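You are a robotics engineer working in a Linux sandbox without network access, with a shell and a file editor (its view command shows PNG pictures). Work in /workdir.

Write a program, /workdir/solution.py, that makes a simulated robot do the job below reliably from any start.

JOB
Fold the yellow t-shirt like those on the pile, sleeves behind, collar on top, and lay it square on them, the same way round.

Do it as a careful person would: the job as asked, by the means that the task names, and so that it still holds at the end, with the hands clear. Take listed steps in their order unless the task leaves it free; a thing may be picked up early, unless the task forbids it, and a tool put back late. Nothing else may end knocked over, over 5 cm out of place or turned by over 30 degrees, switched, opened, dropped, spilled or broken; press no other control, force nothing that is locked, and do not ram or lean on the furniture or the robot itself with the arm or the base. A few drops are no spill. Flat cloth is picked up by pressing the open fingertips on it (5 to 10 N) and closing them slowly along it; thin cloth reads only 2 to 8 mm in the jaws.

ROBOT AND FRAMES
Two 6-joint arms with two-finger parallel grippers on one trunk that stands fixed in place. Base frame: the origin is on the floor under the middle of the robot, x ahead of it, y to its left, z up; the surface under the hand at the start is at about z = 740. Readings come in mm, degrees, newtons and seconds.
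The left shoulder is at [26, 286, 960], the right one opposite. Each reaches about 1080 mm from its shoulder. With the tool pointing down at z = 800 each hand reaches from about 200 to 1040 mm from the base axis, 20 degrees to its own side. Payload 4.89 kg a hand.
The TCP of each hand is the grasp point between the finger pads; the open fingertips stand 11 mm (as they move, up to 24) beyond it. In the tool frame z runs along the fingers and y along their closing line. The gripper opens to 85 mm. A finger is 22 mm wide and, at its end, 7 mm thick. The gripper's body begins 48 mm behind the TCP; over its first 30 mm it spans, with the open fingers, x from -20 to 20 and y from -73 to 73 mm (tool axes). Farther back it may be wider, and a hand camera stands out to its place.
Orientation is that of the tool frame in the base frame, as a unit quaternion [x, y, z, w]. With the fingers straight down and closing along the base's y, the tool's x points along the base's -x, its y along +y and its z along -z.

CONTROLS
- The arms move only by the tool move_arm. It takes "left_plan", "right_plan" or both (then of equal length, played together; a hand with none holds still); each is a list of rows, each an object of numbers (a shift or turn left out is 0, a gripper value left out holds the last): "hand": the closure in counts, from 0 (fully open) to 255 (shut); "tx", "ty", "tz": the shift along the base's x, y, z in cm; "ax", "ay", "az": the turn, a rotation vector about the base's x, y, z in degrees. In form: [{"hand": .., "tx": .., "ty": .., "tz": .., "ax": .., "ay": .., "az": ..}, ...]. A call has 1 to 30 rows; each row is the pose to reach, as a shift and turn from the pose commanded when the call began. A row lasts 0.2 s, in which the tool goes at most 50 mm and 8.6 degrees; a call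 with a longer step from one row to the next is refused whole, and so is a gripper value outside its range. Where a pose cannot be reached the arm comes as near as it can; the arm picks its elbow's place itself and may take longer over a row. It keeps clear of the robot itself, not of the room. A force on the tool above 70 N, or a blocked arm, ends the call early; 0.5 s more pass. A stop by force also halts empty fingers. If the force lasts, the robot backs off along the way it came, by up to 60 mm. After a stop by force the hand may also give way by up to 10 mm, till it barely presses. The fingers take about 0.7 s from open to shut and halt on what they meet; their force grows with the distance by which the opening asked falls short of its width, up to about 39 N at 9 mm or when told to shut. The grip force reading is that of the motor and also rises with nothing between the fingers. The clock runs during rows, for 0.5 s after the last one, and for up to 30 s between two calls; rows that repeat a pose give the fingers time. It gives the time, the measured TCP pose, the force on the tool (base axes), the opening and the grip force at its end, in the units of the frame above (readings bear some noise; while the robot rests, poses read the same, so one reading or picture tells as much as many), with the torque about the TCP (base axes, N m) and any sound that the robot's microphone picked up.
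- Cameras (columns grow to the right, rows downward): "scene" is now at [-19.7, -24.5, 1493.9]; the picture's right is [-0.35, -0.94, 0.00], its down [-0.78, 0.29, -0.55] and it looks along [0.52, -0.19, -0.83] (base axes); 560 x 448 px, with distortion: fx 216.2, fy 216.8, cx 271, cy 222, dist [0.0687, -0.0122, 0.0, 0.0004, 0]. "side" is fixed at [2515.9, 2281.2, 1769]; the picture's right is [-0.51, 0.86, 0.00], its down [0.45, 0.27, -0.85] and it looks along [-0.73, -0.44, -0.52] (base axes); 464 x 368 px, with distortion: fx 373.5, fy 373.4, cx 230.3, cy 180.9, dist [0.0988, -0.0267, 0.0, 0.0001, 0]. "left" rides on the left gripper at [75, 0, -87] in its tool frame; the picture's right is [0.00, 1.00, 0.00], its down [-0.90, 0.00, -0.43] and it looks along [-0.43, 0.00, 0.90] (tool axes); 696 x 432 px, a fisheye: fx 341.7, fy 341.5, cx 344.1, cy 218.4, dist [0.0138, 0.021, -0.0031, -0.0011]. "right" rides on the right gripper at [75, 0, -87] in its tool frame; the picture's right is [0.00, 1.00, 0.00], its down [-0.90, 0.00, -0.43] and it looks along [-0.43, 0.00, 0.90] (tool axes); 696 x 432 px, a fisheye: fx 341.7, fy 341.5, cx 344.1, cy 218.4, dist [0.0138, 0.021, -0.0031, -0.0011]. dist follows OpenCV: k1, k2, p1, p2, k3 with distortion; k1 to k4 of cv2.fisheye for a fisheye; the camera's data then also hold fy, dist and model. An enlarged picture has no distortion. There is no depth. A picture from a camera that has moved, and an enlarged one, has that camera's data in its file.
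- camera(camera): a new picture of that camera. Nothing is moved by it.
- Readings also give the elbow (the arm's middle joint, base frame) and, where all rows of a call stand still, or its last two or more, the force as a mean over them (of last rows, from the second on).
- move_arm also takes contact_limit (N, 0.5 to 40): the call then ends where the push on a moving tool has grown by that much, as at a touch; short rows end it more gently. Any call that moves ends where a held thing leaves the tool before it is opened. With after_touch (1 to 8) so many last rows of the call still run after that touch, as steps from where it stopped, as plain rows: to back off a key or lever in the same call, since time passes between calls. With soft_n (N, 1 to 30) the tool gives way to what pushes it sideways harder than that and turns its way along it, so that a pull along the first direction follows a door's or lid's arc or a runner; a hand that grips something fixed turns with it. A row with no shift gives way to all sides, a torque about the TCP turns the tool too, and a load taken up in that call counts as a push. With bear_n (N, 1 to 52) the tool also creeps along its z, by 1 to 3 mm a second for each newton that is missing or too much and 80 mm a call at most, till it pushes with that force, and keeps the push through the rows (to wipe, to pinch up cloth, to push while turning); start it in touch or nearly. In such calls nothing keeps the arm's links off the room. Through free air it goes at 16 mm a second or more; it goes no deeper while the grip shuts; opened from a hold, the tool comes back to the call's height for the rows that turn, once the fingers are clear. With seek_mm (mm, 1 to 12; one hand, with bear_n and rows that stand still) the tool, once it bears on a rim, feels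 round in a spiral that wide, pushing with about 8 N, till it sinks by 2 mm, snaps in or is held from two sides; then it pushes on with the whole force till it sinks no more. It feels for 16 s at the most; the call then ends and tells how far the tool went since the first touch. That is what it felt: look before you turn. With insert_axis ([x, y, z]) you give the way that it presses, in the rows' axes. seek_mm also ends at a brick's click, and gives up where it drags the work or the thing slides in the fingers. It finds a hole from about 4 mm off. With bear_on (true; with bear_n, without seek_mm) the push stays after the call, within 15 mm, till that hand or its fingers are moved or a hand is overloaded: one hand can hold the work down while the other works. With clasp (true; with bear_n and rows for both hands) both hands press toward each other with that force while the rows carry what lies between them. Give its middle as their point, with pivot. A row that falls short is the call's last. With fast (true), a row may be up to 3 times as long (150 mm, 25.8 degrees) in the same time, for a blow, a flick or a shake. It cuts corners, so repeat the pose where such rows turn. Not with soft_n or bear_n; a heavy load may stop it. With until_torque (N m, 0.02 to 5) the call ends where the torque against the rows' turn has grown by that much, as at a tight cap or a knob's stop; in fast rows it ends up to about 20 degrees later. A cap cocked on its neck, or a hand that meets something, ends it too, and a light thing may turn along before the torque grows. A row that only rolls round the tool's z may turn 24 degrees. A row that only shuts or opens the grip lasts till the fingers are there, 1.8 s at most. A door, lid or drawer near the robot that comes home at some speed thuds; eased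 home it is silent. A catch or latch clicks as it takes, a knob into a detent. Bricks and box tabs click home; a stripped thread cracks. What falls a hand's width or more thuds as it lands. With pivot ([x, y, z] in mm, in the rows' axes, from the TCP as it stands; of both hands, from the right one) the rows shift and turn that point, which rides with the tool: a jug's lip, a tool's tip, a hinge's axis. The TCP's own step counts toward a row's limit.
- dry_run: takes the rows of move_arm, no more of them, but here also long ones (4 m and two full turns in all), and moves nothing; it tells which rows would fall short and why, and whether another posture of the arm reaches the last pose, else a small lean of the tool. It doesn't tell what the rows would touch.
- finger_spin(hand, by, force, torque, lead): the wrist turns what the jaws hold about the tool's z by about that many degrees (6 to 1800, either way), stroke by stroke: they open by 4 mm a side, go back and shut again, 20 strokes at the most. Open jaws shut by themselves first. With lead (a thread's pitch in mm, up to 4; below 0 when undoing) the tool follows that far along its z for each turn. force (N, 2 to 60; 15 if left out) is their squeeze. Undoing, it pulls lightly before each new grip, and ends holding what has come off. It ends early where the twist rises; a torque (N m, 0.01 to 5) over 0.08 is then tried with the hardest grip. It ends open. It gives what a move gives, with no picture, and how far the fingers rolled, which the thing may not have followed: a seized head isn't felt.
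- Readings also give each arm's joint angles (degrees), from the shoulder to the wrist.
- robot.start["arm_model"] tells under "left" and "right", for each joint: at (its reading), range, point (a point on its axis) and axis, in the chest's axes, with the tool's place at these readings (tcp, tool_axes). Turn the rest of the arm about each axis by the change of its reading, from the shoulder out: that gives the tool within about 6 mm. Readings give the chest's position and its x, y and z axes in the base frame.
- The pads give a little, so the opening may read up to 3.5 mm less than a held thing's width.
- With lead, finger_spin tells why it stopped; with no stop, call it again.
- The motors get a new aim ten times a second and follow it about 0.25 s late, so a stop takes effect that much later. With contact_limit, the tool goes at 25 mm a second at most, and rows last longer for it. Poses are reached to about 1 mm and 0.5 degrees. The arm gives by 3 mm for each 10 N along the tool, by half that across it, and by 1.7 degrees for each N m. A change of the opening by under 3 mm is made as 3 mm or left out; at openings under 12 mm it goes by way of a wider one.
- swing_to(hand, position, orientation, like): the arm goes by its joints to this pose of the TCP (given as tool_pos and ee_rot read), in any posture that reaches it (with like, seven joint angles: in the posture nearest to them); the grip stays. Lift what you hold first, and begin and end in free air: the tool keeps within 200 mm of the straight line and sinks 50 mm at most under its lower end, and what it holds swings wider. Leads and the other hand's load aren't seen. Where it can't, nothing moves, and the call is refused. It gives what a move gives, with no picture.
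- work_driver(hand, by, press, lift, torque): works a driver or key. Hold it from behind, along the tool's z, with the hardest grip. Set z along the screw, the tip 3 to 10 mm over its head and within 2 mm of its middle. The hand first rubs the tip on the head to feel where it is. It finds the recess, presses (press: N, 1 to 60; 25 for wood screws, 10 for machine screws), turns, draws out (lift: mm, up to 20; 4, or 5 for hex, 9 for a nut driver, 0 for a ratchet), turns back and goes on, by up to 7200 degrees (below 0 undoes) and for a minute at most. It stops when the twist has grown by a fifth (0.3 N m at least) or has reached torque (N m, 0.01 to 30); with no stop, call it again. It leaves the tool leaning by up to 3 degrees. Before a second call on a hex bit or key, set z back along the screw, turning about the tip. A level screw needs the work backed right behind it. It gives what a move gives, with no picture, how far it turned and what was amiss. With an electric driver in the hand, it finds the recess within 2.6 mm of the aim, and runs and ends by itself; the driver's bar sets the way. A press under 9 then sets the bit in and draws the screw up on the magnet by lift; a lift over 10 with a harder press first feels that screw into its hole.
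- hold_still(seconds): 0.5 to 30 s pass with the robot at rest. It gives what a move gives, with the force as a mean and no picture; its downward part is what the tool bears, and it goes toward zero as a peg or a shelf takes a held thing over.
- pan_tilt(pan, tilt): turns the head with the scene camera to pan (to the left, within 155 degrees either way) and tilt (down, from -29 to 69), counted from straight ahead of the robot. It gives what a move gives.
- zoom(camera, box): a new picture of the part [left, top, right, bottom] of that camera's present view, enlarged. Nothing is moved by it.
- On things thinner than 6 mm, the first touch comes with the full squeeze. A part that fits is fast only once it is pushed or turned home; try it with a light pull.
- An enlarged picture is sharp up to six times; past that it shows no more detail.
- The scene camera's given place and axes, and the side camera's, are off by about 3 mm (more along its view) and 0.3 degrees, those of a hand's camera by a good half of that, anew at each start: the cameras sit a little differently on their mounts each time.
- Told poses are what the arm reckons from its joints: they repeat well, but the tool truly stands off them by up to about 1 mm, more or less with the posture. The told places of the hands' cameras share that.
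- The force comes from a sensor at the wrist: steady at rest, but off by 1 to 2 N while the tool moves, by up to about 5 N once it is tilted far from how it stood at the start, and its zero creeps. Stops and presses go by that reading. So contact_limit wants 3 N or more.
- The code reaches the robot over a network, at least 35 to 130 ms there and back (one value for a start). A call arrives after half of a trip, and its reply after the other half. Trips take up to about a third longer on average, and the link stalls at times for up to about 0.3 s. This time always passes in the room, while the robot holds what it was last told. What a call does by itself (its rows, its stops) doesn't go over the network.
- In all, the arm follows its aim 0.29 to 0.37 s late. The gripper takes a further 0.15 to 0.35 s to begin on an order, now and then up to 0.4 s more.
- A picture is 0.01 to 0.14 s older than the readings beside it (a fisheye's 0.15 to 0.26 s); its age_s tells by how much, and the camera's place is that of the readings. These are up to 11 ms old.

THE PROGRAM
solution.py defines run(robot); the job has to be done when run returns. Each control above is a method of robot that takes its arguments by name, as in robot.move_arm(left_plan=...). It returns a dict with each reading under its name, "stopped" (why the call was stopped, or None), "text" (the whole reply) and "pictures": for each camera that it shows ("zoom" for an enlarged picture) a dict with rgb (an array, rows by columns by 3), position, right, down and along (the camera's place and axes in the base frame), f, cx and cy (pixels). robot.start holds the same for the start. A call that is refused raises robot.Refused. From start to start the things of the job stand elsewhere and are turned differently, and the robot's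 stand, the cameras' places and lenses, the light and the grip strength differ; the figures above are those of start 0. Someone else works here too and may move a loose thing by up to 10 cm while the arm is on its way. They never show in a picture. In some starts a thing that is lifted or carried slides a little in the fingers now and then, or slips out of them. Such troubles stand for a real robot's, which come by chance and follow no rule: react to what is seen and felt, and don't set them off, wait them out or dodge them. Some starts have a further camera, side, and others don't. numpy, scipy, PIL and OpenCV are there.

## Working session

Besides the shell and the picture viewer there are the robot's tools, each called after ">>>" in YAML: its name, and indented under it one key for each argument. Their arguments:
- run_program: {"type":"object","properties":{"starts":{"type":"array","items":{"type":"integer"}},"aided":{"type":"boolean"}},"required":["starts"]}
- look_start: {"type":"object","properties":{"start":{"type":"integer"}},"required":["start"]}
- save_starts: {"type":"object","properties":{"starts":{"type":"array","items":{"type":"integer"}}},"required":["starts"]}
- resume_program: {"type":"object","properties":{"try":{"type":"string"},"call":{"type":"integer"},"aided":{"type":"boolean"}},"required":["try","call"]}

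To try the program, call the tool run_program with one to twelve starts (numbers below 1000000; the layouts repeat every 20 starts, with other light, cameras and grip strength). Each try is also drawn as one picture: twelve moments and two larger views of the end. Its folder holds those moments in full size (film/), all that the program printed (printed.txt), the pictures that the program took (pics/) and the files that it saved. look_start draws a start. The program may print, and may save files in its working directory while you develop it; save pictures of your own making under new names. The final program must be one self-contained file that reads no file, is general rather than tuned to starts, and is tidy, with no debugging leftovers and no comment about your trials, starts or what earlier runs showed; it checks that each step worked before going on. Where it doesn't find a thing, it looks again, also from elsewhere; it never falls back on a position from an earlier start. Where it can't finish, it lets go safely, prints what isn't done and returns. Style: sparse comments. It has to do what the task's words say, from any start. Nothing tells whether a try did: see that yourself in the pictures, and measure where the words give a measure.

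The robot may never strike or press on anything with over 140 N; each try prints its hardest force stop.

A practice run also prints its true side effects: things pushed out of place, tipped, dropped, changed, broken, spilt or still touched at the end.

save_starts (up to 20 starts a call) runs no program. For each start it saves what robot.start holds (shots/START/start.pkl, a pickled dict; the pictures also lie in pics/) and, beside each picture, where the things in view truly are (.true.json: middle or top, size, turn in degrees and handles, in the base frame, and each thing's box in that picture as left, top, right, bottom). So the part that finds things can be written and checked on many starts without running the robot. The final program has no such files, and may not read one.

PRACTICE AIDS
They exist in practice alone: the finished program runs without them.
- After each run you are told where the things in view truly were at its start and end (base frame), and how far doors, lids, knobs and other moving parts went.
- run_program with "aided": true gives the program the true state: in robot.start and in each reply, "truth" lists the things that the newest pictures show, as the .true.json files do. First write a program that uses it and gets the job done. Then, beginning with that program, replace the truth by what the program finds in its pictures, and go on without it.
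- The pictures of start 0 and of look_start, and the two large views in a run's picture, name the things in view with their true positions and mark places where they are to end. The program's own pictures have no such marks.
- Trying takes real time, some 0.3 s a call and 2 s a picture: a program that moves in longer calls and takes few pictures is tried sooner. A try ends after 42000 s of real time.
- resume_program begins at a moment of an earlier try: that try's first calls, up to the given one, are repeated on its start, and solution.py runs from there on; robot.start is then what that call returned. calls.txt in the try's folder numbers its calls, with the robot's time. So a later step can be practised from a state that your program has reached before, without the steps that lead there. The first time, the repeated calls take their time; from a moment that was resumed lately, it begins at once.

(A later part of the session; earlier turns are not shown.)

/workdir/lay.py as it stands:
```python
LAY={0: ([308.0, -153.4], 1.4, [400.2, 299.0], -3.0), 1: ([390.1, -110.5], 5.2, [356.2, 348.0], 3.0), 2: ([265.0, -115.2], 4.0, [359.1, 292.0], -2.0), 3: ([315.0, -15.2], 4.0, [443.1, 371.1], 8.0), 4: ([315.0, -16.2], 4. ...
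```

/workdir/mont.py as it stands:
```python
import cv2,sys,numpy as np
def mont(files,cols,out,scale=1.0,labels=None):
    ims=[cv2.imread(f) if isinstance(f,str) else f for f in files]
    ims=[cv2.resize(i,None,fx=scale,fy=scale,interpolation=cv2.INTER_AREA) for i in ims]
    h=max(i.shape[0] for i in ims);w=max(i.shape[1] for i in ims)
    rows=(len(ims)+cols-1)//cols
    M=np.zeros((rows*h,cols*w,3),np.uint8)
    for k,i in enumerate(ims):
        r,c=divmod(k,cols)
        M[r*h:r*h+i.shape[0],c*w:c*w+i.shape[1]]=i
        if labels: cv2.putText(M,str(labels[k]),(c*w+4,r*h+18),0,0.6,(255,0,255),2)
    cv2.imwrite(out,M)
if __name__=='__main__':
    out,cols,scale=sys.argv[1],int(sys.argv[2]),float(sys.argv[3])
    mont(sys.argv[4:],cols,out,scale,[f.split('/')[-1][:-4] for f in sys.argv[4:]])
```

```bash
cd /workdir && sed -n 385,570p final.py
```

```text
        self.arms.settle()
        pic = dict(self.arms.note(self.robot.camera(camera=hand))["pictures"][hand])
        pic["rgb"] = pic["rgb"].copy()
        pic["rgb"][int(pic["cy"]) + 28:] = 0
        return pic

    def from_above(self, point):
        self.arms.play({"left": [(np.array([point[0] + 15, point[1], TABLE + 345]), DOWN, 85)]})
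        return self.hand("left")

    def outline(self, colour, z):
        wide = self.head()
        rough = Plan(wide, z, *FIELD).outline(colour)
        low, high = rough.min(0) - 35, rough.max(0) + 35
        col, row = project(wide, [[x, y, z] for x in (low[0], high[0]) for y in (low[1], high[1])])
        rows, cols = wide["rgb"].shape[:2]
        box = np.clip([col.min(), row.min(), col.max(), row.max()], 0, [cols, rows, cols, rows])
        self.close = self.corrected(self.robot.zoom(camera="scene", box=[int(b) for b in box])["pictures"]["zoom"])
        return Plan(self.close, z, low, high).outline(colour)

    def find(self, colour, height, read):
        """Looks in one way after another, till `read` makes sense of the outline."""
        for pan, aside in VIEWS:
            self.arms.park(aside)
            if pan != self.pan:
                self.arms.note(self.robot.pan_tilt(pan=pan, tilt=52))
                self.pan = pan
            try:
                return read(self.outline(colour, TABLE + height))
            except Unclear as reason:
                last = reason
        raise last

    def calibrate(self, shirt):
        """Corrects the head camera's place by a hand camera's view of the same outline."""
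        f, outline = shirt.frame, shirt.outline
        hand = "left" if f.origin[1] > -20 else "right"
        self.arms.play({hand: [(f.at(125, 0, 400), upright(f.v, [0, 1, 0]), None)]})
        plan = Plan(self.hand(hand), TABLE + 3, outline.min(0) - 130, outline.max(0) + 130)
        seen = plan.outline("yellow")
        blind = cv2.dilate((plan.rgb.max(2) == 0).astype(np.uint8), np.ones((15, 15)))
        seen = seen[blind[plan.cells(seen)] == 0]
        scale, shift, tree = 1.0, np.zeros(2), cKDTree(outline)
        for _ in range(80):
            miss, near = tree.query((seen - shift) / scale)
            a, b = outline[near] - outline[near].mean(0), seen - seen.mean(0)
            scale = np.sum(a * b) / np.sum(a * a)
            shift = seen.mean(0) - scale * outline[near].mean(0)
        eye = self.head()["position"]
        error = np.r_[eye[:2] * scale + shift, TABLE + (eye[2] - TABLE) * scale] - eye
        if np.linalg.norm(error) > 30 or np.median(miss) > 3:
            raise Missed("the head's and the hand's view of the shirt don't agree")
        self.head_error += error

    def pile(self):
        """The pile's top shirt and the height of its top, from two views of the left hand."""
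        middle = self.find("red", 30, centroid)
        views = [self.from_above(middle + [0, side]) for side in (70, -70)]

        def outlines(z):
            return [Plan(pic, z, middle - 230, middle + 230).outline("red") for pic in views]

        levels = TABLE + np.array([20, 50])
        apart = [np.subtract(*map(centroid, outlines(z)))[1] for z in levels]
        z = levels[0] - apart[0] * np.ptp(levels) / (apart[1] - apart[0])
        if not TABLE + 5 < z < TABLE + 120:
            raise Missed("the two views of the pile don't agree")
        other, pile = map(Packet, outlines(z))
        if pile.fill < 0.8 or np.abs(pile.frame.local(other.frame.origin)).max() > 10:
            raise Missed("the pile doesn't show whole")
        return pile, z + 7 - TABLE

    def edge_offset(self, hand, grip):
        """How far the cloth's edge under the hand lies beyond where it was expected."""
        plan = Plan(self.hand(hand), TABLE + grip.thick, grip.edge - 70, grip.edge + 70)
        cloth = coloured(plan.rgb, "yellow")
        toward_camera = grip.rot.apply([1, 0, 0])
        steps = np.arange(-25, 26)
        found = []
        for aside in range(-6, 13, 2):
            on = cloth[plan.cells(grip.edge + aside * toward_camera + np.outer(steps, grip.normal))]
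            if on[:4].all() and not on[-4:].any():
                found.append(steps[on].max())
        if len(found) < 5:
            raise Missed("the cloth's edge isn't under the hand")
        return np.median(found)


def hanging_skew(pic, frame, height):
    """The angle in degrees by which the packet, held at `height` over `frame`, hangs to the left."""
    v, drop = np.meshgrid(np.arange(-150.0, 151), [120.0, 135, 150])
    cloth = coloured(sample(pic, frame.at(12, v[..., None], height - drop[..., None])), "yellow")
    middles = [(v[0, on].min() + v[0, on].max()) / 2 for on in cloth if on.sum() > 120]
    return np.degrees(np.clip(np.median(middles), -14, 14) / 135) if middles else 0.0


# ---------------------------------------------------------------- grips and paths

class Grip:
    """A pinch at an edge: one finger `bite` inside it, the other on the table beside it."""

    def __init__(self, edge, normal, rot, bite=28, thick=2):
        self.edge, self.normal, self.rot = np.array(edge, float), unit(normal), rot
        self.bite, self.thick = bite, thick

    @property
    def width(self):
        return self.bite + 12.5

    @property
    def held(self):
        return self.edge - self.bite * self.normal

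    def above(self, height):
        low_corner = 11 * abs(self.rot.apply([1, 0, 0])[2])
        middle = self.held + self.normal * self.width / 2
        return pose(middle + Z * (height + self.thick + low_corner), self.rot, self.width)

    def closing_rows(self):
        """Shuts slowly, with the inner finger kept where it is."""
        rows = []
        for width in [*np.linspace(self.width, 13, 5)[1:], 0, 0, 0]:
            shift = -self.normal * (self.width - max(width, 4)) / 20
            rows.append({"hand": counts(width), "tx": shift[0], "ty": shift[1]})
        return rows


def corner_rot(frame, hand):
    """For two hands side by side: closing along u, wrists and cameras leaning apart."""
    return turn(frame.u, -SIDE[hand] * 10) * upright(frame.u, SIDE[hand] * frame.u)


def fold_path(grip, line, out, rows, slack, height, pull=0, lean=0, yaw=0, roll=0):
    """Carries the pinched cloth in a low arch over a line, to its mirror image."""
    reach = (grip.held - line) @ out
    foot = grip.held - reach * out
    path = []
    for t in np.arange(1, rows + 1) / rows:
        s = 1 - 2 * t
        rise = reach * (np.hypot(1, slack) - np.hypot(s, slack)) + height * min(1, 4 * t)
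        rot = turn(out, roll * t) * turn(Z, yaw * t) * grip.rot
        rot = turn(np.cross(out, Z), lean * max(0, (t - 0.3) / 0.7)) * rot
        path.append(pose(foot + out * (reach * s + pull * t) + Z * rise, rot, 0))
    return path


def way_out(p, rot, away):
    """Opens with the lower finger kept still, and draws back from under the cloth."""
    y, back = rot.apply([0, 1, 0]), rot.apply([0, 0, -1])
    p = p + 14 * y * y[2]
    flat = away * (8 + 28 * max(0, back @ away))
    steps = ((0, 1, 28), (0, 1, 28), (0.3, 3, 28), (0.65, 9, 28), (1, 22, 28), (1, 60, 45), (1, 100, 55))
    return [(p + flat * s + Z * z, rot, width) for s, z, width in steps]


# ---------------------------------------------------------------- the job

class Job:
    def __init__(self, robot):
        self.arms = Arms(robot)
        self.eyes = Eyes(robot, self.arms)
        self.pile, self.pile_height = None, 0
        self.shirt = self.frame = None
        self.to_do = ["folding the sides in", "folding the shirt across", "laying it square on the pile"]

    def work(self):
        self.attempt(self.survey)
        self.attempt(self.measure_pile)
        side = self.attempt(self.fold_first_side)
        first_line = self.attempt(self.check_side, side, -side)
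        self.smooth_sleeve(side, STROKE_HEIGHTS[0])
        self.attempt(self.fold_second_side, -side, first_line)
        self.attempt(self.check_side, -side, 0)
        self.smooth_sleeve(-side, STROKE_HEIGHTS[1])
        self.to_do.pop(0)
        self.attempt(self.fold_across)
        self.to_do.pop(0)
        self.attempt(self.stack)
        self.check_result()
        self.to_do.pop(0)
        self.arms.park()

    def attempt(self, step, *args):
        for tries_left in (3, 2, 1, 0):
            try:
                return step(*args)
```

>>> run_program:
  starts: [106,107,117,115,110,101,102,108,109,111,116,118]

```text
start 106: the program ran to its end; ended at 133 s after 120 calls; force stops 0; side effects: none; picture: runs/032_start106/film.png
truly, at the start (base frame, mm): yellow t-shirt middle [487.0, 15.0, 742.0], its own corners (two of the hem, then the upper outer ends) [[707.0, 196.0, 742.0], [729.0, -137.0, 742.0], [389.0, -245.0, 743.0], [356.0, 259.0, 743.0]], the middle of its top edge [285.0, 2.0, 742.0], 100% lying open; folded t-shirt middle [484.0, 438.0, 771.0], turned -94.0 degrees; folded t-shirt middle [494.0, 437.0, 750.0], turned -97.0 degrees; jam jar middle [543.0, -359.0, 773.0], turned -90.0 degrees; washing basket middle [790.0, 415.0, 777.0], turned -88.0 degrees; jam jar middle [464.0, -402.0, 773.0], turned -90.0 degrees; jar clip middle [388.0, -364.0, 760.0], turned -84.0 degrees; jam jar middle [543.0, -445.0, 773.0], turned -90.0 degrees; jam jar middle [464.0, -488.0, 773.0], turned -90.0 degrees; jar clip middle [388.0, -460.0, 760.0], turned -94.0 degrees; jar clip middle [309.0, -412.0, 760.0], turned -97.0 degrees
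truly, at the end (base frame, mm): yellow t-shirt middle [473.0, 435.0, 795.0], its own corners (two of the hem, then the upper outer ends) [[575.0, 465.0, 788.0], [567.0, 391.0, 795.0], [519.0, 496.0, 799.0], [498.0, 367.0, 794.0]], the middle of its top edge [585.0, 415.0, 783.0], 25% lying open; jam jar middle [543.0, -359.0, 773.0], turned -90.0 degrees; jam jar middle [543.0, -445.0, 773.0], turned -90.0 degrees; jam jar middle [464.0, -402.0, 773.0], turned -90.0 degrees; folded t-shirt middle [484.0, 438.0, 771.0], turned -94.0 degrees; folded t-shirt middle [494.0, 437.0, 750.0], turned -97.0 degrees; jam jar middle [464.0, -488.0, 773.0], turned -90.0 degrees; jam jar middle [543.0, -531.0, 773.0], turned -90.0 degrees; washing basket middle [790.0, 415.0, 777.0], turned -88.0 degrees; jar clip middle [388.0, -364.0, 760.0], turned -84.0 degrees; jar clip middle [388.0, -460.0, 760.0], turned -94.0 degrees; jar clip middle [309.0, -412.0, 760.0], turned -97.0 degrees; jar clip middle [388.0, -556.0, 760.0], turned -81.0 degrees; jar clip middle [309.0, -508.0, 760.0], turned -87.0 degrees
shade 0.57 shade 0.20 jaws [7.3, 7.3] [7.3, 7.3] [6.3, 6.3]
The shirt measures 220 x 174 mm, the pile 218 x 177 mm; edges within 6 mm, turned by -3 degrees.

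start 107: the program ran to its end; ended at 127 s after 119 calls; force stops 0; side effects: none; picture: runs/032_start107/film.png
truly, at the start (base frame, mm): yellow t-shirt middle [584.0, 0.0, 742.0], its own corners (two of the hem, then the upper outer ends) [[803.0, 182.0, 742.0], [827.0, -150.0, 742.0], [487.0, -260.0, 743.0], [452.0, 243.0, 743.0]], the middle of its top edge [382.0, -15.0, 742.0], 100% lying open; folded t-shirt middle [522.0, 381.0, 771.0], turned -88.0 degrees; folded t-shirt middle [532.0, 386.0, 750.0], turned -91.0 degrees; jar clip middle [488.0, -414.0, 760.0], turned -84.0 degrees; jam jar middle [643.0, -409.0, 773.0], turned -90.0 degrees; jam jar middle [564.0, -452.0, 773.0], turned -90.0 degrees; washing basket middle [890.0, 365.0, 777.0], turned -88.0 degrees; jar clip middle [409.0, -462.0, 760.0], turned -97.0 degrees; jam jar middle [643.0, -495.0, 773.0], turned -90.0 degrees; jar clip middle [488.0, -510.0, 760.0], turned -94.0 degrees; jam jar middle [564.0, -538.0, 773.0], turned -90.0 degrees
truly, at the end (base frame, mm): yellow t-shirt middle [512.0, 380.0, 797.0], its own corners (two of the hem, then the upper outer ends) [[603.0, 449.0, 787.0], [583.0, 329.0, 786.0], [557.0, 420.0, 802.0], [596.0, 342.0, 788.0]], the middle of its top edge [634.0, 367.0, 783.0], 27% lying open; jam jar middle [643.0, -409.0, 773.0], turned -90.0 degrees; folded t-shirt middle [522.0, 381.0, 771.0], turned -88.0 degrees; jam jar middle [564.0, -452.0, 773.0], turned -90.0 degrees; folded t-shirt middle [532.0, 386.0, 750.0], turned -91.0 degrees; jar clip middle [488.0, -414.0, 760.0], turned -84.0 degrees; jam jar middle [643.0, -495.0, 773.0], turned -90.0 degrees; jam jar middle [564.0, -538.0, 773.0], turned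 -90.0 degrees; jar clip middle [488.0, -510.0, 760.0], turned -94.0 degrees; jar clip middle [409.0, -462.0, 760.0], turned -97.0 degrees; jam jar middle [643.0, -581.0, 773.0], turned -90.0 degrees; washing basket middle [890.0, 365.0, 777.0], turned -88.0 degrees; jar clip middle [409.0, -558.0, 760.0], turned -87.0 degrees; jar clip middle [488.0, -606.0, 760.0], turned -81.0 degrees
shade 0.12 shade 0.54 jaws [5.6, 7.1] [4.4, 7.1] [4.1, 6.5]
The shirt measures 231 x 179 mm, the pile 217 x 176 mm; edges within 10 mm, turned by 1 degrees.

start 117: the program ran to its end; ended at 138 s after 120 calls; force stops 0; side effects: none; picture: runs/032_start117/film.png
truly, at the start (base frame, mm): yellow t-shirt middle [559.0, 63.0, 742.0], its own corners (two of the hem, then the upper outer ends) [[778.0, 245.0, 742.0], [802.0, -87.0, 742.0], [462.0, -197.0, 742.0], [427.0, 306.0, 742.0]], the middle of its top edge [357.0, 48.0, 742.0], 100% lying open; jam jar middle [593.0, -309.0, 773.0], turned -90.0 degrees; folded t-shirt middle [516.0, 494.0, 771.0], turned -87.0 degrees; jam jar middle [514.0, -352.0, 773.0], turned -90.0 degrees; jam jar middle [593.0, -395.0, 773.0], turned -90.0 degrees; folded t-shirt middle [527.0, 499.0, 750.0], turned -90.0 degrees; jar clip middle [438.0, -314.0, 760.0], turned -84.0 degrees; jam jar middle [514.0, -438.0, 773.0], turned -90.0 degrees; washing basket middle [840.0, 465.0, 777.0], turned -88.0 degrees; jam jar middle [593.0, -481.0, 773.0], turned -90.0 degrees; jar clip middle [438.0, -410.0, 760.0], turned -94.0 degrees; jar clip middle [359.0, -362.0, 760.0], turned -97.0 degrees
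truly, at the end (base frame, mm): yellow t-shirt middle [507.0, 491.0, 796.0], its own corners (two of the hem, then the upper outer ends) [[598.0, 537.0, 789.0], [591.0, 453.0, 786.0], [549.0, 545.0, 800.0], [545.0, 440.0, 803.0]], the middle of its top edge [623.0, 483.0, 783.0], 26% lying open; jam jar middle [593.0, -309.0, 773.0], turned -90.0 degrees; jam jar middle [593.0, -395.0, 773.0], turned -90.0 degrees; jam jar middle [514.0, -352.0, 773.0], turned -90.0 degrees; jam jar middle [514.0, -438.0, 773.0], turned -90.0 degrees; jam jar middle [593.0, -481.0, 773.0], turned -90.0 degrees; jar clip middle [438.0, -314.0, 760.0], turned -84.0 degrees; folded t-shirt middle [516.0, 494.0, 771.0], turned -87.0 degrees; jar clip middle [438.0, -410.0, 760.0], turned -94.0 degrees; folded t-shirt middle [527.0, 499.0, 750.0], turned -90.0 degrees; jar clip middle [438.0, -506.0, 760.0], turned -81.0 degrees; jar clip middle [359.0, -362.0, 760.0], turned -97.0 degrees; jar clip middle [359.0, -458.0, 760.0], turned -87.0 degrees; washing basket middle [840.0, 465.0, 777.0], turned -88.0 degrees; leaflet middle [769.0, -680.0, 873.0], turned -90.0 degrees
shade 0.18 shade 0.31 jaws [6.3, 8.9] [6.3, 8.5] [5.2, 7.8]
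The shirt measures 223 x 177 mm, the pile 218 x 176 mm; edges within 7 mm, turned by -2 degrees.

start 115: the program ran to its end; ended at 131 s after 121 calls; force stops 0; side effects: none; picture: runs/032_start115/film.png
truly, at the start (base frame, mm): yellow t-shirt middle [534.0, -50.0, 742.0], its own corners (two of the hem, then the upper outer ends) [[753.0, 132.0, 742.0], [777.0, -200.0, 742.0], [437.0, -310.0, 743.0], [402.0, 193.0, 743.0]], the middle of its top edge [332.0, -65.0, 742.0], 100% lying open; folded t-shirt middle [554.0, 338.0, 771.0], turned -85.0 degrees; folded t-shirt middle [566.0, 346.0, 750.0], turned -87.0 degrees; jam jar middle [593.0, -459.0, 773.0], turned -90.0 degrees; jar clip middle [438.0, -464.0, 760.0], turned -84.0 degrees; washing basket middle [840.0, 315.0, 777.0], turned -88.0 degrees; jam jar middle [514.0, -502.0, 773.0], turned -90.0 degrees; jam jar middle [593.0, -545.0, 773.0], turned -90.0 degrees; jar clip middle [359.0, -512.0, 760.0], turned -97.0 degrees; jar clip middle [438.0, -560.0, 760.0], turned -94.0 degrees
truly, at the end (base frame, mm): yellow t-shirt middle [543.0, 342.0, 796.0], its own corners (two of the hem, then the upper outer ends) [[632.0, 388.0, 788.0], [624.0, 324.0, 795.0], [572.0, 411.0, 799.0], [580.0, 289.0, 793.0]], the middle of its top edge [654.0, 369.0, 783.0], 25% lying open; folded t-shirt middle [554.0, 338.0, 771.0], turned -85.0 degrees; folded t-shirt middle [566.0, 346.0, 750.0], turned -87.0 degrees; jam jar middle [593.0, -459.0, 773.0], turned -90.0 degrees; jam jar middle [514.0, -502.0, 773.0], turned -90.0 degrees; jam jar middle [593.0, -545.0, 773.0], turned -90.0 degrees; jar clip middle [438.0, -464.0, 760.0], turned -84.0 degrees; washing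 basket middle [840.0, 315.0, 777.0], turned -88.0 degrees; jam jar middle [514.0, -588.0, 773.0], turned -90.0 degrees; jar clip middle [438.0, -560.0, 760.0], turned -94.0 degrees; jam jar middle [593.0, -631.0, 773.0], turned -90.0 degrees; jar clip middle [359.0, -512.0, 760.0], turned -97.0 degrees; jar clip middle [438.0, -656.0, 760.0], turned -81.0 degrees; jar clip middle [359.0, -608.0, 760.0], turned -87.0 degrees
shade 0.20 shade 0.69 jaws [7.9, 7.6] [7.2, 7.2] [7.2, 6.5]
The shirt measures 220 x 170 mm, the pile 218 x 176 mm; edges within 7 mm, turned by 3 degrees.

start 110: the program ran to its end; ended at 123 s after 121 calls; force stops 0; side effects: none; picture: runs/032_start110/film.png
truly, at the start (base frame, mm): yellow t-shirt middle [584.0, -100.0, 742.0], its own corners (two of the hem, then the upper outer ends) [[803.0, 82.0, 742.0], [827.0, -250.0, 742.0], [487.0, -360.0, 743.0], [452.0, 144.0, 743.0]], the middle of its top edge [382.0, -114.0, 742.0], 100% lying open; folded t-shirt middle [480.0, 262.0, 771.0], turned -75.0 degrees; folded t-shirt middle [490.0, 274.0, 750.0], turned -78.0 degrees; jam jar middle [643.0, -509.0, 773.0], turned -90.0 degrees; jar clip middle [488.0, -513.0, 760.0], turned -84.0 degrees; jam jar middle [564.0, -552.0, 773.0], turned -90.0 degrees; jam jar middle [643.0, -595.0, 773.0], turned -90.0 degrees; jar clip middle [409.0, -562.0, 760.0], turned -97.0 degrees; jar clip middle [488.0, -610.0, 760.0], turned -94.0 degrees; jam jar middle [564.0, -638.0, 773.0], turned -90.0 degrees; jam jar middle [643.0, -681.0, 773.0], turned -90.0 degrees; jar clip middle [409.0, -658.0, 760.0], turned -87.0 degrees; washing basket middle [890.0, 265.0, 777.0], turned -88.0 degrees; jar clip middle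 [488.0, -706.0, 760.0], turned -81.0 degrees
truly, at the end (base frame, mm): yellow t-shirt middle [462.0, 267.0, 796.0], its own corners (two of the hem, then the upper outer ends) [[543.0, 325.0, 786.0], [567.0, 255.0, 788.0], [464.0, 349.0, 798.0], [525.0, 223.0, 802.0]], the middle of its top edge [570.0, 302.0, 783.0], 25% lying open; folded t-shirt middle [480.0, 262.0, 771.0], turned -75.0 degrees; folded t-shirt middle [490.0, 274.0, 750.0], turned -78.0 degrees; jam jar middle [643.0, -509.0, 773.0], turned -90.0 degrees; jam jar middle [564.0, -552.0, 773.0], turned -90.0 degrees; jar clip middle [488.0, -513.0, 760.0], turned -84.0 degrees; jam jar middle [643.0, -595.0, 773.0], turned -90.0 degrees; washing basket middle [890.0, 265.0, 777.0], turned -88.0 degrees; jar clip middle [409.0, -562.0, 760.0], turned -97.0 degrees; jar clip middle [488.0, -610.0, 760.0], turned -94.0 degrees; jam jar middle [564.0, -638.0, 773.0], turned -90.0 degrees; jam jar middle [643.0, -681.0, 773.0], turned -90.0 degrees
shade 0.09 shade 0.09 jaws [8.0, 6.4] [8.0, 6.4] [7.2, 6.1]
The shirt measures 223 x 169 mm, the pile 219 x 177 mm; edges within 13 mm, turned by 3 degrees.

start 101: the program ran to its end; ended at 129 s after 122 calls; force stops 0; side effects: none; picture: runs/032_start101/film.png
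truly, at the start (base frame, mm): yellow t-shirt middle [609.0, -91.0, 742.0], its own corners (two of the hem, then the upper outer ends) [[825.0, 96.0, 742.0], [854.0, -236.0, 742.0], [517.0, -352.0, 743.0], [472.0, 151.0, 743.0]], the middle of its top edge [407.0, -109.0, 742.0], 100% lying open; jam jar middle [643.0, -459.0, 773.0], turned -90.0 degrees; folded t-shirt middle [470.0, 354.0, 771.0], turned -87.0 degrees; folded t-shirt middle [481.0, 359.0, 750.0], turned -90.0 degrees; jam jar middle [564.0, -502.0, 773.0], turned -90.0 degrees; washing basket middle [890.0, 315.0, 777.0], turned -88.0 degrees; jar clip middle [488.0, -464.0, 760.0], turned -84.0 degrees; jam jar middle [643.0, -545.0, 773.0], turned -90.0 degrees; jam jar middle [564.0, -588.0, 773.0], turned -90.0 degrees; jar clip middle [488.0, -560.0, 760.0], turned -94.0 degrees
truly, at the end (base frame, mm): yellow t-shirt middle [467.0, 356.0, 797.0], its own corners (two of the hem, then the upper outer ends) [[538.0, 397.0, 787.0], [553.0, 332.0, 785.0], [508.0, 412.0, 798.0], [534.0, 302.0, 808.0]], the middle of its top edge [588.0, 352.0, 776.0], 26% lying open; folded t-shirt middle [470.0, 354.0, 771.0], turned -87.0 degrees; jam jar middle [643.0, -459.0, 773.0], turned -90.0 degrees; folded t-shirt middle [481.0, 359.0, 750.0], turned -90.0 degrees; jam jar middle [564.0, -502.0, 773.0], turned -90.0 degrees; jar clip middle [488.0, -464.0, 760.0], turned -84.0 degrees; jam jar middle [643.0, -545.0, 773.0], turned -90.0 degrees; jam jar middle [564.0, -588.0, 773.0], turned -90.0 degrees; jar clip middle [488.0, -560.0, 760.0], turned -94.0 degrees; jar clip middle [409.0, -512.0, 760.0], turned -97.0 degrees; washing basket middle [890.0, 315.0, 777.0], turned -88.0 degrees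; jam jar middle [643.0, -631.0, 773.0], turned -90.0 degrees; jar clip middle [409.0, -608.0, 760.0], turned -87.0 degrees; jar clip middle [488.0, -656.0, 760.0], turned -81.0 degrees
shade 0.06 shade 0.28 jaws [7.6, 7.6] [6.4, 6.9] [5.2, 6.0]
The shirt measures 224 x 172 mm, the pile 218 x 177 mm; edges within 12 mm, turned by -1 degrees.

start 102: the program ran to its end; ended at 141 s after 127 calls; force stops 0; side effects: none; picture: runs/032_start102/film.png
truly, at the start (base frame, mm): yellow t-shirt middle [484.0, -100.0, 742.0], its own corners (two of the hem, then the upper outer ends) [[703.0, 82.0, 742.0], [727.0, -250.0, 742.0], [387.0, -360.0, 743.0], [352.0, 143.0, 743.0]], the middle of its top edge [282.0, -115.0, 742.0], 100% lying open; folded t-shirt middle [473.0, 288.0, 771.0], turned -92.0 degrees; folded t-shirt middle [483.0, 288.0, 750.0], turned -95.0 degrees; jam jar middle [543.0, -509.0, 773.0], turned -90.0 degrees; jam jar middle [543.0, -595.0, 773.0], turned -90.0 degrees; jam jar middle [464.0, -552.0, 773.0], turned -90.0 degrees; washing basket middle [790.0, 265.0, 777.0], turned -88.0 degrees; jam jar middle [543.0, -681.0, 773.0], turned -90.0 degrees; jam jar middle [464.0, -638.0, 773.0], turned -90.0 degrees; jar clip middle [388.0, -514.0, 760.0], turned -84.0 degrees; jar clip middle [388.0, -610.0, 760.0], turned -94.0 degrees
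truly, at the end (base frame, mm): yellow t-shirt middle [457.0, 293.0, 797.0], its own corners (two of the hem, then the upper outer ends) [[547.0, 328.0, 790.0], [545.0, 256.0, 787.0], [500.0, 349.0, 801.0], [499.0, 244.0, 797.0]], the middle of its top edge [572.0, 292.0, 783.0], 26% lying open; folded t-shirt middle [473.0, 288.0, 771.0], turned -92.0 degrees; folded t-shirt middle [483.0, 288.0, 750.0], turned -95.0 degrees; jam jar middle [543.0, -509.0, 773.0], turned -90.0 degrees; washing basket middle [790.0, 265.0, 777.0], turned -88.0 degrees; jam jar middle [464.0, -552.0, 773.0], turned -90.0 degrees; jam jar middle [543.0, -595.0, 773.0], turned -90.0 degrees; jar clip middle [388.0, -514.0, 760.0], turned -84.0 degrees; jam jar middle [464.0, -638.0, 773.0], turned -90.0 degrees; jam jar middle [543.0, -681.0, 773.0], turned -90.0 degrees; jar clip middle [388.0, -610.0, 760.0], turned -94.0 degrees; jar clip middle [309.0, -562.0, 760.0], turned -97.0 degrees
shade 0.53 shade 0.95 jaws [8.1, 7.6] [7.6, 7.6] [6.8, 5.9]
The shirt measures 226 x 168 mm, the pile 219 x 178 mm; edges within 7 mm, turned by -0 degrees.

start 108: the program ran to its end; ended at 129 s after 118 calls; force stops 0; side effects: none; picture: runs/032_start108/film.png
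truly, at the start (base frame, mm): yellow t-shirt middle [534.0, -50.0, 742.0], its own corners (two of the hem, then the upper outer ends) [[753.0, 132.0, 742.0], [777.0, -200.0, 742.0], [437.0, -310.0, 743.0], [402.0, 193.0, 743.0]], the middle of its top edge [332.0, -64.0, 742.0], 100% lying open; folded t-shirt middle [572.0, 310.0, 771.0], turned -88.0 degrees; folded t-shirt middle [582.0, 314.0, 750.0], turned -91.0 degrees; jam jar middle [593.0, -459.0, 773.0], turned -90.0 degrees; washing basket middle [840.0, 315.0, 777.0], turned -88.0 degrees; jam jar middle [593.0, -545.0, 773.0], turned -90.0 degrees; jam jar middle [514.0, -502.0, 773.0], turned -90.0 degrees; jar clip middle [438.0, -464.0, 760.0], turned -84.0 degrees; jam jar middle [514.0, -588.0, 773.0], turned -90.0 degrees; jam jar middle [593.0, -631.0, 773.0], turned -90.0 degrees; jar clip middle [438.0, -560.0, 760.0], turned -94.0 degrees
truly, at the end (base frame, mm): yellow t-shirt middle [566.0, 315.0, 795.0], its own corners (two of the hem, then the upper outer ends) [[664.0, 359.0, 792.0], [663.0, 286.0, 794.0], [604.0, 372.0, 795.0], [609.0, 258.0, 793.0]], the middle of its top edge [678.0, 328.0, 784.0], 26% lying open; folded t-shirt middle [572.0, 310.0, 771.0], turned -88.0 degrees; folded t-shirt middle [582.0, 314.0, 750.0], turned -91.0 degrees; jam jar middle [593.0, -459.0, 773.0], turned -90.0 degrees; jam jar middle [514.0, -502.0, 773.0], turned -90.0 degrees; jam jar middle [593.0, -545.0, 773.0], turned -90.0 degrees; jar clip middle [438.0, -464.0, 760.0], turned -84.0 degrees; washing basket middle [840.0, 315.0, 777.0], turned -88.0 degrees; jam jar middle [514.0, -588.0, 773.0], turned -90.0 degrees; jar clip middle [438.0, -560.0, 760.0], turned -94.0 degrees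; jam jar middle [593.0, -631.0, 773.0], turned -90.0 degrees; jar clip middle [359.0, -512.0, 760.0], turned -97.0 degrees; jar clip middle [438.0, -656.0, 760.0], turned -81.0 degrees; jar clip middle [359.0, -608.0, 760.0], turned -87.0 degrees
shade 0.14 shade 0.24 jaws [7.4, 6.2] [7.0, 6.2] [7.0, 5.1]
The shirt measures 222 x 174 mm, the pile 219 x 177 mm; edges within 10 mm, turned by 1 degrees.

start 109: the program ran to its end; ended at 132 s after 114 calls; force stops 0; side effects: none; picture: runs/032_start109/film.png
truly, at the start (base frame, mm): yellow t-shirt middle [634.0, 0.0, 742.0], its own corners (two of the hem, then the upper outer ends) [[853.0, 182.0, 742.0], [877.0, -150.0, 742.0], [537.0, -260.0, 743.0], [502.0, 244.0, 743.0]], the middle of its top edge [432.0, -14.0, 742.0], 100% lying open; jam jar middle [693.0, -409.0, 773.0], turned -90.0 degrees; jar clip middle [538.0, -413.0, 760.0], turned -84.0 degrees; jam jar middle [614.0, -452.0, 773.0], turned -90.0 degrees; jam jar middle [693.0, -495.0, 773.0], turned -90.0 degrees; jar clip middle [459.0, -462.0, 760.0], turned -97.0 degrees; jar clip middle [538.0, -510.0, 760.0], turned -94.0 degrees; folded t-shirt middle [623.0, 394.0, 771.0], turned -88.0 degrees; jam jar middle [614.0, -538.0, 773.0], turned -90.0 degrees; folded t-shirt middle [634.0, 399.0, 750.0], turned -90.0 degrees; jam jar middle [693.0, -581.0, 773.0], turned -90.0 degrees; jar clip middle [459.0, -558.0, 760.0], turned -87.0 degrees; jar clip middle [538.0, -606.0, 760.0], turned -81.0 degrees
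truly, at the end (base frame, mm): yellow t-shirt middle [623.0, 397.0, 797.0], its own corners (two of the hem, then the upper outer ends) [[705.0, 422.0, 790.0], [707.0, 378.0, 794.0], [687.0, 443.0, 804.0], [676.0, 342.0, 807.0]], the middle of its top edge [732.0, 415.0, 783.0], 26% lying open; folded t-shirt middle [623.0, 394.0, 771.0], turned -88.0 degrees; jam jar middle [693.0, -409.0, 773.0], turned -90.0 degrees; jam jar middle [614.0, -452.0, 773.0], turned -90.0 degrees; jar clip middle [538.0, -413.0, 760.0], turned -84.0 degrees; folded t-shirt middle [634.0, 399.0, 750.0], turned -90.0 degrees; jam jar middle [693.0, -495.0, 773.0], turned -90.0 degrees; jar clip middle [538.0, -510.0, 760.0], turned -94.0 degrees; jar clip middle [459.0, -462.0, 760.0], turned -97.0 degrees; jam jar middle [614.0, -538.0, 773.0], turned -90.0 degrees; jam jar middle [693.0, -581.0, 773.0], turned -90.0 degrees; jar clip middle [459.0, -558.0, 760.0], turned -87.0 degrees; jar clip middle [538.0, -606.0, 760.0], turned -81.0 degrees; washing basket middle [940.0, 365.0, 777.0], turned -88.0 degrees
shade 0.04 shade 0.04 jaws [6.8, 7.2] [6.8, 6.8] [6.5, 6.5]
The shirt measures 218 x 176 mm, the pile 217 x 176 mm; edges within 11 mm, turned by 2 degrees.

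start 111: the program ran to its end; ended at 124 s after 122 calls; force stops 0; side effects: none; picture: runs/032_start111/film.png
truly, at the start (base frame, mm): yellow t-shirt middle [555.0, -61.0, 742.0], its own corners (two of the hem, then the upper outer ends) [[754.0, 143.0, 742.0], [812.0, -185.0, 742.0], [486.0, -329.0, 743.0], [398.0, 167.0, 743.0]], the middle of its top edge [355.0, -96.0, 742.0], 100% lying open; jam jar middle [593.0, -409.0, 773.0], turned -90.0 degrees; folded t-shirt middle [465.0, 363.0, 771.0], turned -84.0 degrees; jar clip middle [438.0, -414.0, 760.0], turned -84.0 degrees; jam jar middle [514.0, -452.0, 773.0], turned -90.0 degrees; folded t-shirt middle [477.0, 372.0, 750.0], turned -86.0 degrees; jam jar middle [593.0, -495.0, 773.0], turned -90.0 degrees; jar clip middle [359.0, -462.0, 760.0], turned -97.0 degrees; jar clip middle [438.0, -510.0, 760.0], turned -94.0 degrees; jam jar middle [514.0, -538.0, 773.0], turned -90.0 degrees; jam jar middle [593.0, -581.0, 773.0], turned -90.0 degrees; jar clip middle [359.0, -558.0, 760.0], turned -87.0 degrees
truly, at the end (base frame, mm): yellow t-shirt middle [452.0, 358.0, 795.0], its own corners (two of the hem, then the upper outer ends) [[516.0, 435.0, 792.0], [551.0, 331.0, 790.0], [490.0, 416.0, 793.0], [498.0, 301.0, 799.0]], the middle of its top edge [573.0, 369.0, 783.0], 28% lying open; jam jar middle [593.0, -409.0, 773.0], turned -90.0 degrees; folded t-shirt middle [465.0, 363.0, 771.0], turned -84.0 degrees; jam jar middle [514.0, -452.0, 773.0], turned -90.0 degrees; jam jar middle [593.0, -495.0, 773.0], turned -90.0 degrees; folded t-shirt middle [477.0, 372.0, 750.0], turned -86.0 degrees; jar clip middle [438.0, -414.0, 760.0], turned -84.0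 degrees; jam jar middle [514.0, -538.0, 773.0], turned -90.0 degrees; jam jar middle [593.0, -581.0, 773.0], turned -90.0 degrees; jar clip middle [438.0, -510.0, 760.0], turned -94.0 degrees; washing basket middle [840.0, 365.0, 777.0], turned -88.0 degrees; jar clip middle [359.0, -462.0, 760.0], turned -97.0 degrees; jar clip middle [438.0, -606.0, 760.0], turned -81.0 degrees; jar clip middle [359.0, -558.0, 760.0], turned -87.0 degrees
shade 0.14 shade 0.22 jaws [7.2, 6.4] [7.2, 6.4] [6.0, 5.6]
The shirt measures 228 x 190 mm, the pile 218 x 177 mm; edges within 19 mm, turned by -0 degrees.

start 116: the program ran to its end; ended at 126 s after 115 calls; force stops 0; side effects: none; picture: runs/032_start116/film.png
truly, at the start (base frame, mm): yellow t-shirt middle [645.0, -53.0, 742.0], its own corners (two of the hem, then the upper outer ends) [[876.0, 114.0, 742.0], [877.0, -219.0, 742.0], [531.0, -306.0, 743.0], [530.0, 199.0, 743.0]], the middle of its top edge [442.0, -53.0, 742.0], 100% lying open; folded t-shirt middle [659.0, 362.0, 771.0], turned -94.0 degrees; folded t-shirt middle [669.0, 361.0, 750.0], turned -97.0 degrees; jar clip middle [538.0, -414.0, 760.0], turned -84.0 degrees; jar clip middle [459.0, -462.0, 760.0], turned -97.0 degrees; jam jar middle [614.0, -452.0, 773.0], turned -90.0 degrees; jam jar middle [693.0, -409.0, 773.0], turned -90.0 degrees; jar clip middle [538.0, -510.0, 760.0], turned -94.0 degrees; jam jar middle [614.0, -538.0, 773.0], turned -90.0 degrees; jam jar middle [693.0, -495.0, 773.0], turned -90.0 degrees; jar clip middle [459.0, -558.0, 760.0], turned -87.0 degrees
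truly, at the end (base frame, mm): yellow t-shirt middle [654.0, 366.0, 795.0], its own corners (two of the hem, then the upper outer ends) [[752.0, 410.0, 784.0], [741.0, 336.0, 787.0], [699.0, 420.0, 799.0], [678.0, 292.0, 791.0]], the middle of its top edge [767.0, 351.0, 783.0], 26% lying open; folded t-shirt middle [659.0, 362.0, 771.0], turned -94.0 degrees; jam jar middle [693.0, -409.0, 773.0], turned -90.0 degrees; jam jar middle [614.0, -452.0, 773.0], turned -90.0 degrees; jar clip middle [538.0, -414.0, 760.0], turned -84.0 degrees; folded t-shirt middle [669.0, 361.0, 750.0], turned -97.0 degrees; jam jar middle [693.0, -495.0, 773.0], turned -90.0 degrees; jar clip middle [538.0, -510.0, 760.0], turned -94.0 degrees; jar clip middle [459.0, -462.0, 760.0], turned -97.0 degrees; jam jar middle [614.0, -538.0, 773.0], turned -90.0 degrees; jam jar middle [693.0, -581.0, 773.0], turned -90.0 degrees; jar clip middle [459.0, -558.0, 760.0], turned -87.0 degrees; jar clip middle [538.0, -606.0, 760.0], turned -81.0 degrees; washing basket middle [940.0, 365.0, 777.0], turned -88.0 degrees
shade 0.07 shade 0.07 jaws [6.4, 6.8] [6.0, 6.8] [5.6, 6.4]
The shirt measures 223 x 173 mm, the pile 219 x 177 mm; edges within 9 mm, turned by -1 degrees.

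start 118: the program ran to its end; ended at 125 s after 117 calls; force stops 0; side effects: none; picture: runs/032_start118/film.png
truly, at the start (base frame, mm): yellow t-shirt middle [534.0, 50.0, 742.0], its own corners (two of the hem, then the upper outer ends) [[753.0, 232.0, 742.0], [777.0, -100.0, 742.0], [437.0, -210.0, 743.0], [402.0, 293.0, 743.0]], the middle of its top edge [332.0, 35.0, 742.0], 100% lying open; jam jar middle [593.0, -359.0, 773.0], turned -90.0 degrees; jam jar middle [514.0, -402.0, 773.0], turned -90.0 degrees; folded t-shirt middle [514.0, 406.0, 771.0], turned -79.0 degrees; jam jar middle [593.0, -445.0, 773.0], turned -90.0 degrees; jar clip middle [438.0, -364.0, 760.0], turned -84.0 degrees; folded t-shirt middle [525.0, 419.0, 750.0], turned -81.0 degrees; jam jar middle [514.0, -488.0, 773.0], turned -90.0 degrees; washing basket middle [840.0, 415.0, 777.0], turned -88.0 degrees; jar clip middle [438.0, -460.0, 760.0], turned -94.0 degrees; jam jar middle [593.0, -531.0, 773.0], turned -90.0 degrees; jar clip middle [359.0, -412.0, 760.0], turned -97.0 degrees; jar clip middle [438.0, -556.0, 760.0], turned -81.0 degrees
truly, at the end (base frame, mm): yellow t-shirt middle [509.0, 400.0, 796.0], its own corners (two of the hem, then the upper outer ends) [[582.0, 467.0, 783.0], [586.0, 390.0, 785.0], [562.0, 457.0, 797.0], [580.0, 359.0, 797.0]], the middle of its top edge [629.0, 411.0, 782.0], 28% lying open; jam jar middle [593.0, -359.0, 773.0], turned -90.0 degrees; jam jar middle [514.0, -402.0, 773.0], turned -90.0 degrees; jam jar middle [593.0, -445.0, 773.0], turned -90.0 degrees; folded t-shirt middle [514.0, 406.0, 771.0], turned -79.0 degrees; folded t-shirt middle [524.0, 419.0, 750.0], turned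 -81.0 degrees; jam jar middle [514.0, -488.0, 773.0], turned -90.0 degrees; jar clip middle [438.0, -364.0, 760.0], turned -84.0 degrees; jam jar middle [593.0, -531.0, 773.0], turned -90.0 degrees; jar clip middle [438.0, -460.0, 760.0], turned -94.0 degrees; jar clip middle [359.0, -412.0, 760.0], turned -97.0 degrees; washing basket middle [840.0, 415.0, 777.0], turned -88.0 degrees; jar clip middle [438.0, -556.0, 760.0], turned -81.0 degrees; jar clip middle [359.0, -508.0, 760.0], turned -87.0 degrees
shade 0.09 shade 0.09 jaws [7.6, 7.1] [7.1, 7.1] [6.3, 6.7]
The shirt measures 227 x 179 mm, the pile 219 x 176 mm; edges within 18 mm, turned by -5 degrees.
```

```bash
cd /workdir && cat m5.py && python3 m5.py 032 106 107 117 115 110 101 102 108 109 111 116 118 && python3 replay.py 032 106 107 117 115 110 101 102 108 109 111 116 118 2>&1 | tail -80
```

```text
"""final top view with the true pile box, and the head's views after each fold"""
import sys,glob,json
from final import *
from mont import mont
from lay import LAY
def load(p):
    d=json.load(open(p)); d={k:(np.array(v) if k in('position','right','down','along') else v) for k,v in d.items()}
    d['rgb']=cv2.imread(p[:-5]+'.png')[...,::-1].copy(); return d
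def pics(run,s,cam): return [p for p in sorted(glob.glob(f'runs/{run}_start{s}/pics/*_{cam}.json')) if '/000_' not in p]
def ortho(pic,f,z,u0,u1,half):
    V,U=np.meshgrid(np.arange(half,-half,-1.),np.arange(u1,u0,-1.))
    return np.ascontiguousarray(sample(pic,f.at(U[...,None],V[...,None],z-740))[...,::-1])
if __name__=='__main__':
  run=sys.argv[1]; A=[];L=[]
  for s in sys.argv[2].split(','):
    f=Frame(*LAY[int(s)%20][2:]); im=ortho(load(pics(run,s,'left')[-1]),f,798,-30,260,125)
    cv2.rectangle(im,(125-95,260-229),(125+94,260),(255,0,0),1); A.append(im);L.append(s)
  mont(A,6,'v/a.png',1,L)
Traceback (most recent call last):
  File "/workdir/replay.py", line 61, in <module>
    for n in sys.argv[2].split(','): go(sys.argv[1],n,sys.argv[3] if len(sys.argv)>3 else None)
                                     ~~^^^^^^^^^^^^^^^^^^^^^^^^^^^^^^^^^^^^^^^^^^^^^^^^^^^^^^^^
  File "/workdir/replay.py", line 8, in go
    sp=importlib.util.spec_from_file_location('S',src or d+'/solution.py'); M=importlib.util.module_from_spec(sp); sp.loader.exec_module(M)
                                                                              ~~~~~~~~~~~~~~~~~~~~~~~~~~~~~~~^^^^
AttributeError: 'NoneType' object has no attribute 'loader'
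```

```bash
cd /workdir && S=106,107,117,115,110,101,102,108,109,111,116,118; python3 m5.py 032 $S && python3 replay.py 032 $S 2>&1 | tail -80
```

```text
106 {off: [2,2,1,1,-2,-3,-5,-5],pile: (-5,0,0.7,41),side: [78,80],pk: (224,169,0.93),skew: (-1.1),mid: [0,-2,-1],w: [164,174,179],v: (-96,88),u: (1,224)} shade 0.57 shade 0.20 jaws [4, 4] [4, 4] [4, 4] The shirt measures 220 x 174 mm, the pile 
107 {off: [-6,0,3,5,-8,-5,-9,-4],pile: (-5,-3,0.5,44),side: [83,76],pk: (237,170,0.89),skew: (-0.4),mid: [-2,0,-8],w: [160,181,178],v: (-99,94),u: (-3,230)} shade 0.12 shade 0.54 jaws [4, 4] [4, 4] [4, 4] The shirt measures 231 x 179 mm, the pile 
117 {off: [1,2,1,-1,-2,2,-5,-7],pile: (-3,-1,0.2,42),side: [80,79],pk: (229,175,0.91),skew: (-0.4),mid: [0,-5,-7],w: [165,177,174],v: (-99,90),u: (2,227)} shade 0.18 shade 0.31 jaws [4, 4] [4, 4] [4, 4] The shirt measures 223 x 177 mm, the pile 
115 {off: [1,1,-5,-1,-7,-6,-10,-6],pile: (-4,-1,1.5,42),side: [79,81],pk: (226,173,0.9),skew: (-0.8),mid: [-5,3,10],w: [165,168,167],v: (-88,96),u: (0,226)} shade 0.20 shade 0.69 jaws [4, 4] [4, 4] [4, 4] The shirt measures 220 x 170 mm, the pile 
110 {off: [4,4,-2,0,1,2,-9,-3],pile: (-2,0,1.1,43),side: [74,82],pk: (230,163,0.91),skew: (-0.4),mid: [2,11,16],w: [162,170,174],v: (-79,103),u: (-3,225)} shade 0.09 shade 0.09 jaws [4, 4] [4, 4] [4, 4] The shirt measures 223 x 169 mm, the pile 
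101 {off: [2,0,-1,-3,-3,1,-5,-2],pile: (-4,1,0.6,42),side: [79,81],pk: (233,169,0.9),skew: (-2.8),mid: [3,5,3],w: [165,169,176],v: (-86,100),u: (5,230)} shade 0.06 shade 0.28 jaws [4, 4] [4, 4] [4, 4] The shirt measures 224 x 172 mm, the pile 
102 {off: [1,1,-1,1,-3,-2,-11,-3],pile: (-4,-2,0.2,44),side: [81,79],pk: (225,167,0.91),skew: (-5.9),mid: [0,3,-6],w: [169,169,158],v: (-87,95),u: (-7,222)} shade 0.53 shade 0.95 jaws [4, 4] [4, 4] [4, 4] The shirt measures 226 x 168 mm, the pile 
108 {off: [-2,-3,1,1,-4,-6,-10,-3],pile: (-4,1,0.6,40),side: [83,82],pk: (226,174,0.91),skew: (-0.2),mid: [6,9,10],w: [165,173,183],v: (-82,103),u: (3,226)} shade 0.14 shade 0.24 jaws [4, 4] [4, 4] [4, 4] The shirt measures 222 x 174 mm, the pile 
109 {off: [2,-1,2,3,-5,0,-10,-1],pile: (-7,-2,1.2,42),side: [77,73],pk: (224,161,0.91),skew: (0.6),mid: [-1,1,5],w: [156,175,191],v: (-90,101),u: (2,226)} shade 0.04 shade 0.04 jaws [4, 4] [4, 4] [4, 4] The shirt measures 218 x 176 mm, the pile 
111 {off: [-6,2,0,2,-9,-4,-8,-1],pile: (-6,-5,1.3,42),side: [82,84],pk: (231,175,0.9),skew: (2.5),mid: [-10,0,-10],w: [172,202,176],v: (-102,105),u: (-5,225)} shade 0.14 shade 0.22 jaws [4, 4] [4, 4] [4, 4] The shirt measures 228 x 190 mm, the pile 
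116 {off: [0,-1,1,2,-5,-2,-9,-7],pile: (0,1,0.5,41),side: [78,76],pk: (230,168,0.94),skew: (-0.4),mid: [6,7,6],w: [164,169,189],v: (-88,102),u: (7,233)} shade 0.07 shade 0.07 jaws [4, 4] [4, 4] [4, 4] The shirt measures 223 x 173 mm, the pile 
118 {off: [2,-1,-1,-1,-2,-4,-7,-16],pile: (0,0,1.4,41),side: [80,84],pk: (237,173,0.9),skew: (-5.7),mid: [-4,-5,-12],w: [166,178,182],v: (-108,91),u: (2,232)} shade 0.09 shade 0.09 jaws [4, 4] [4, 4] [4, 4] The shirt measures 227 x 179 mm, the pile 
```

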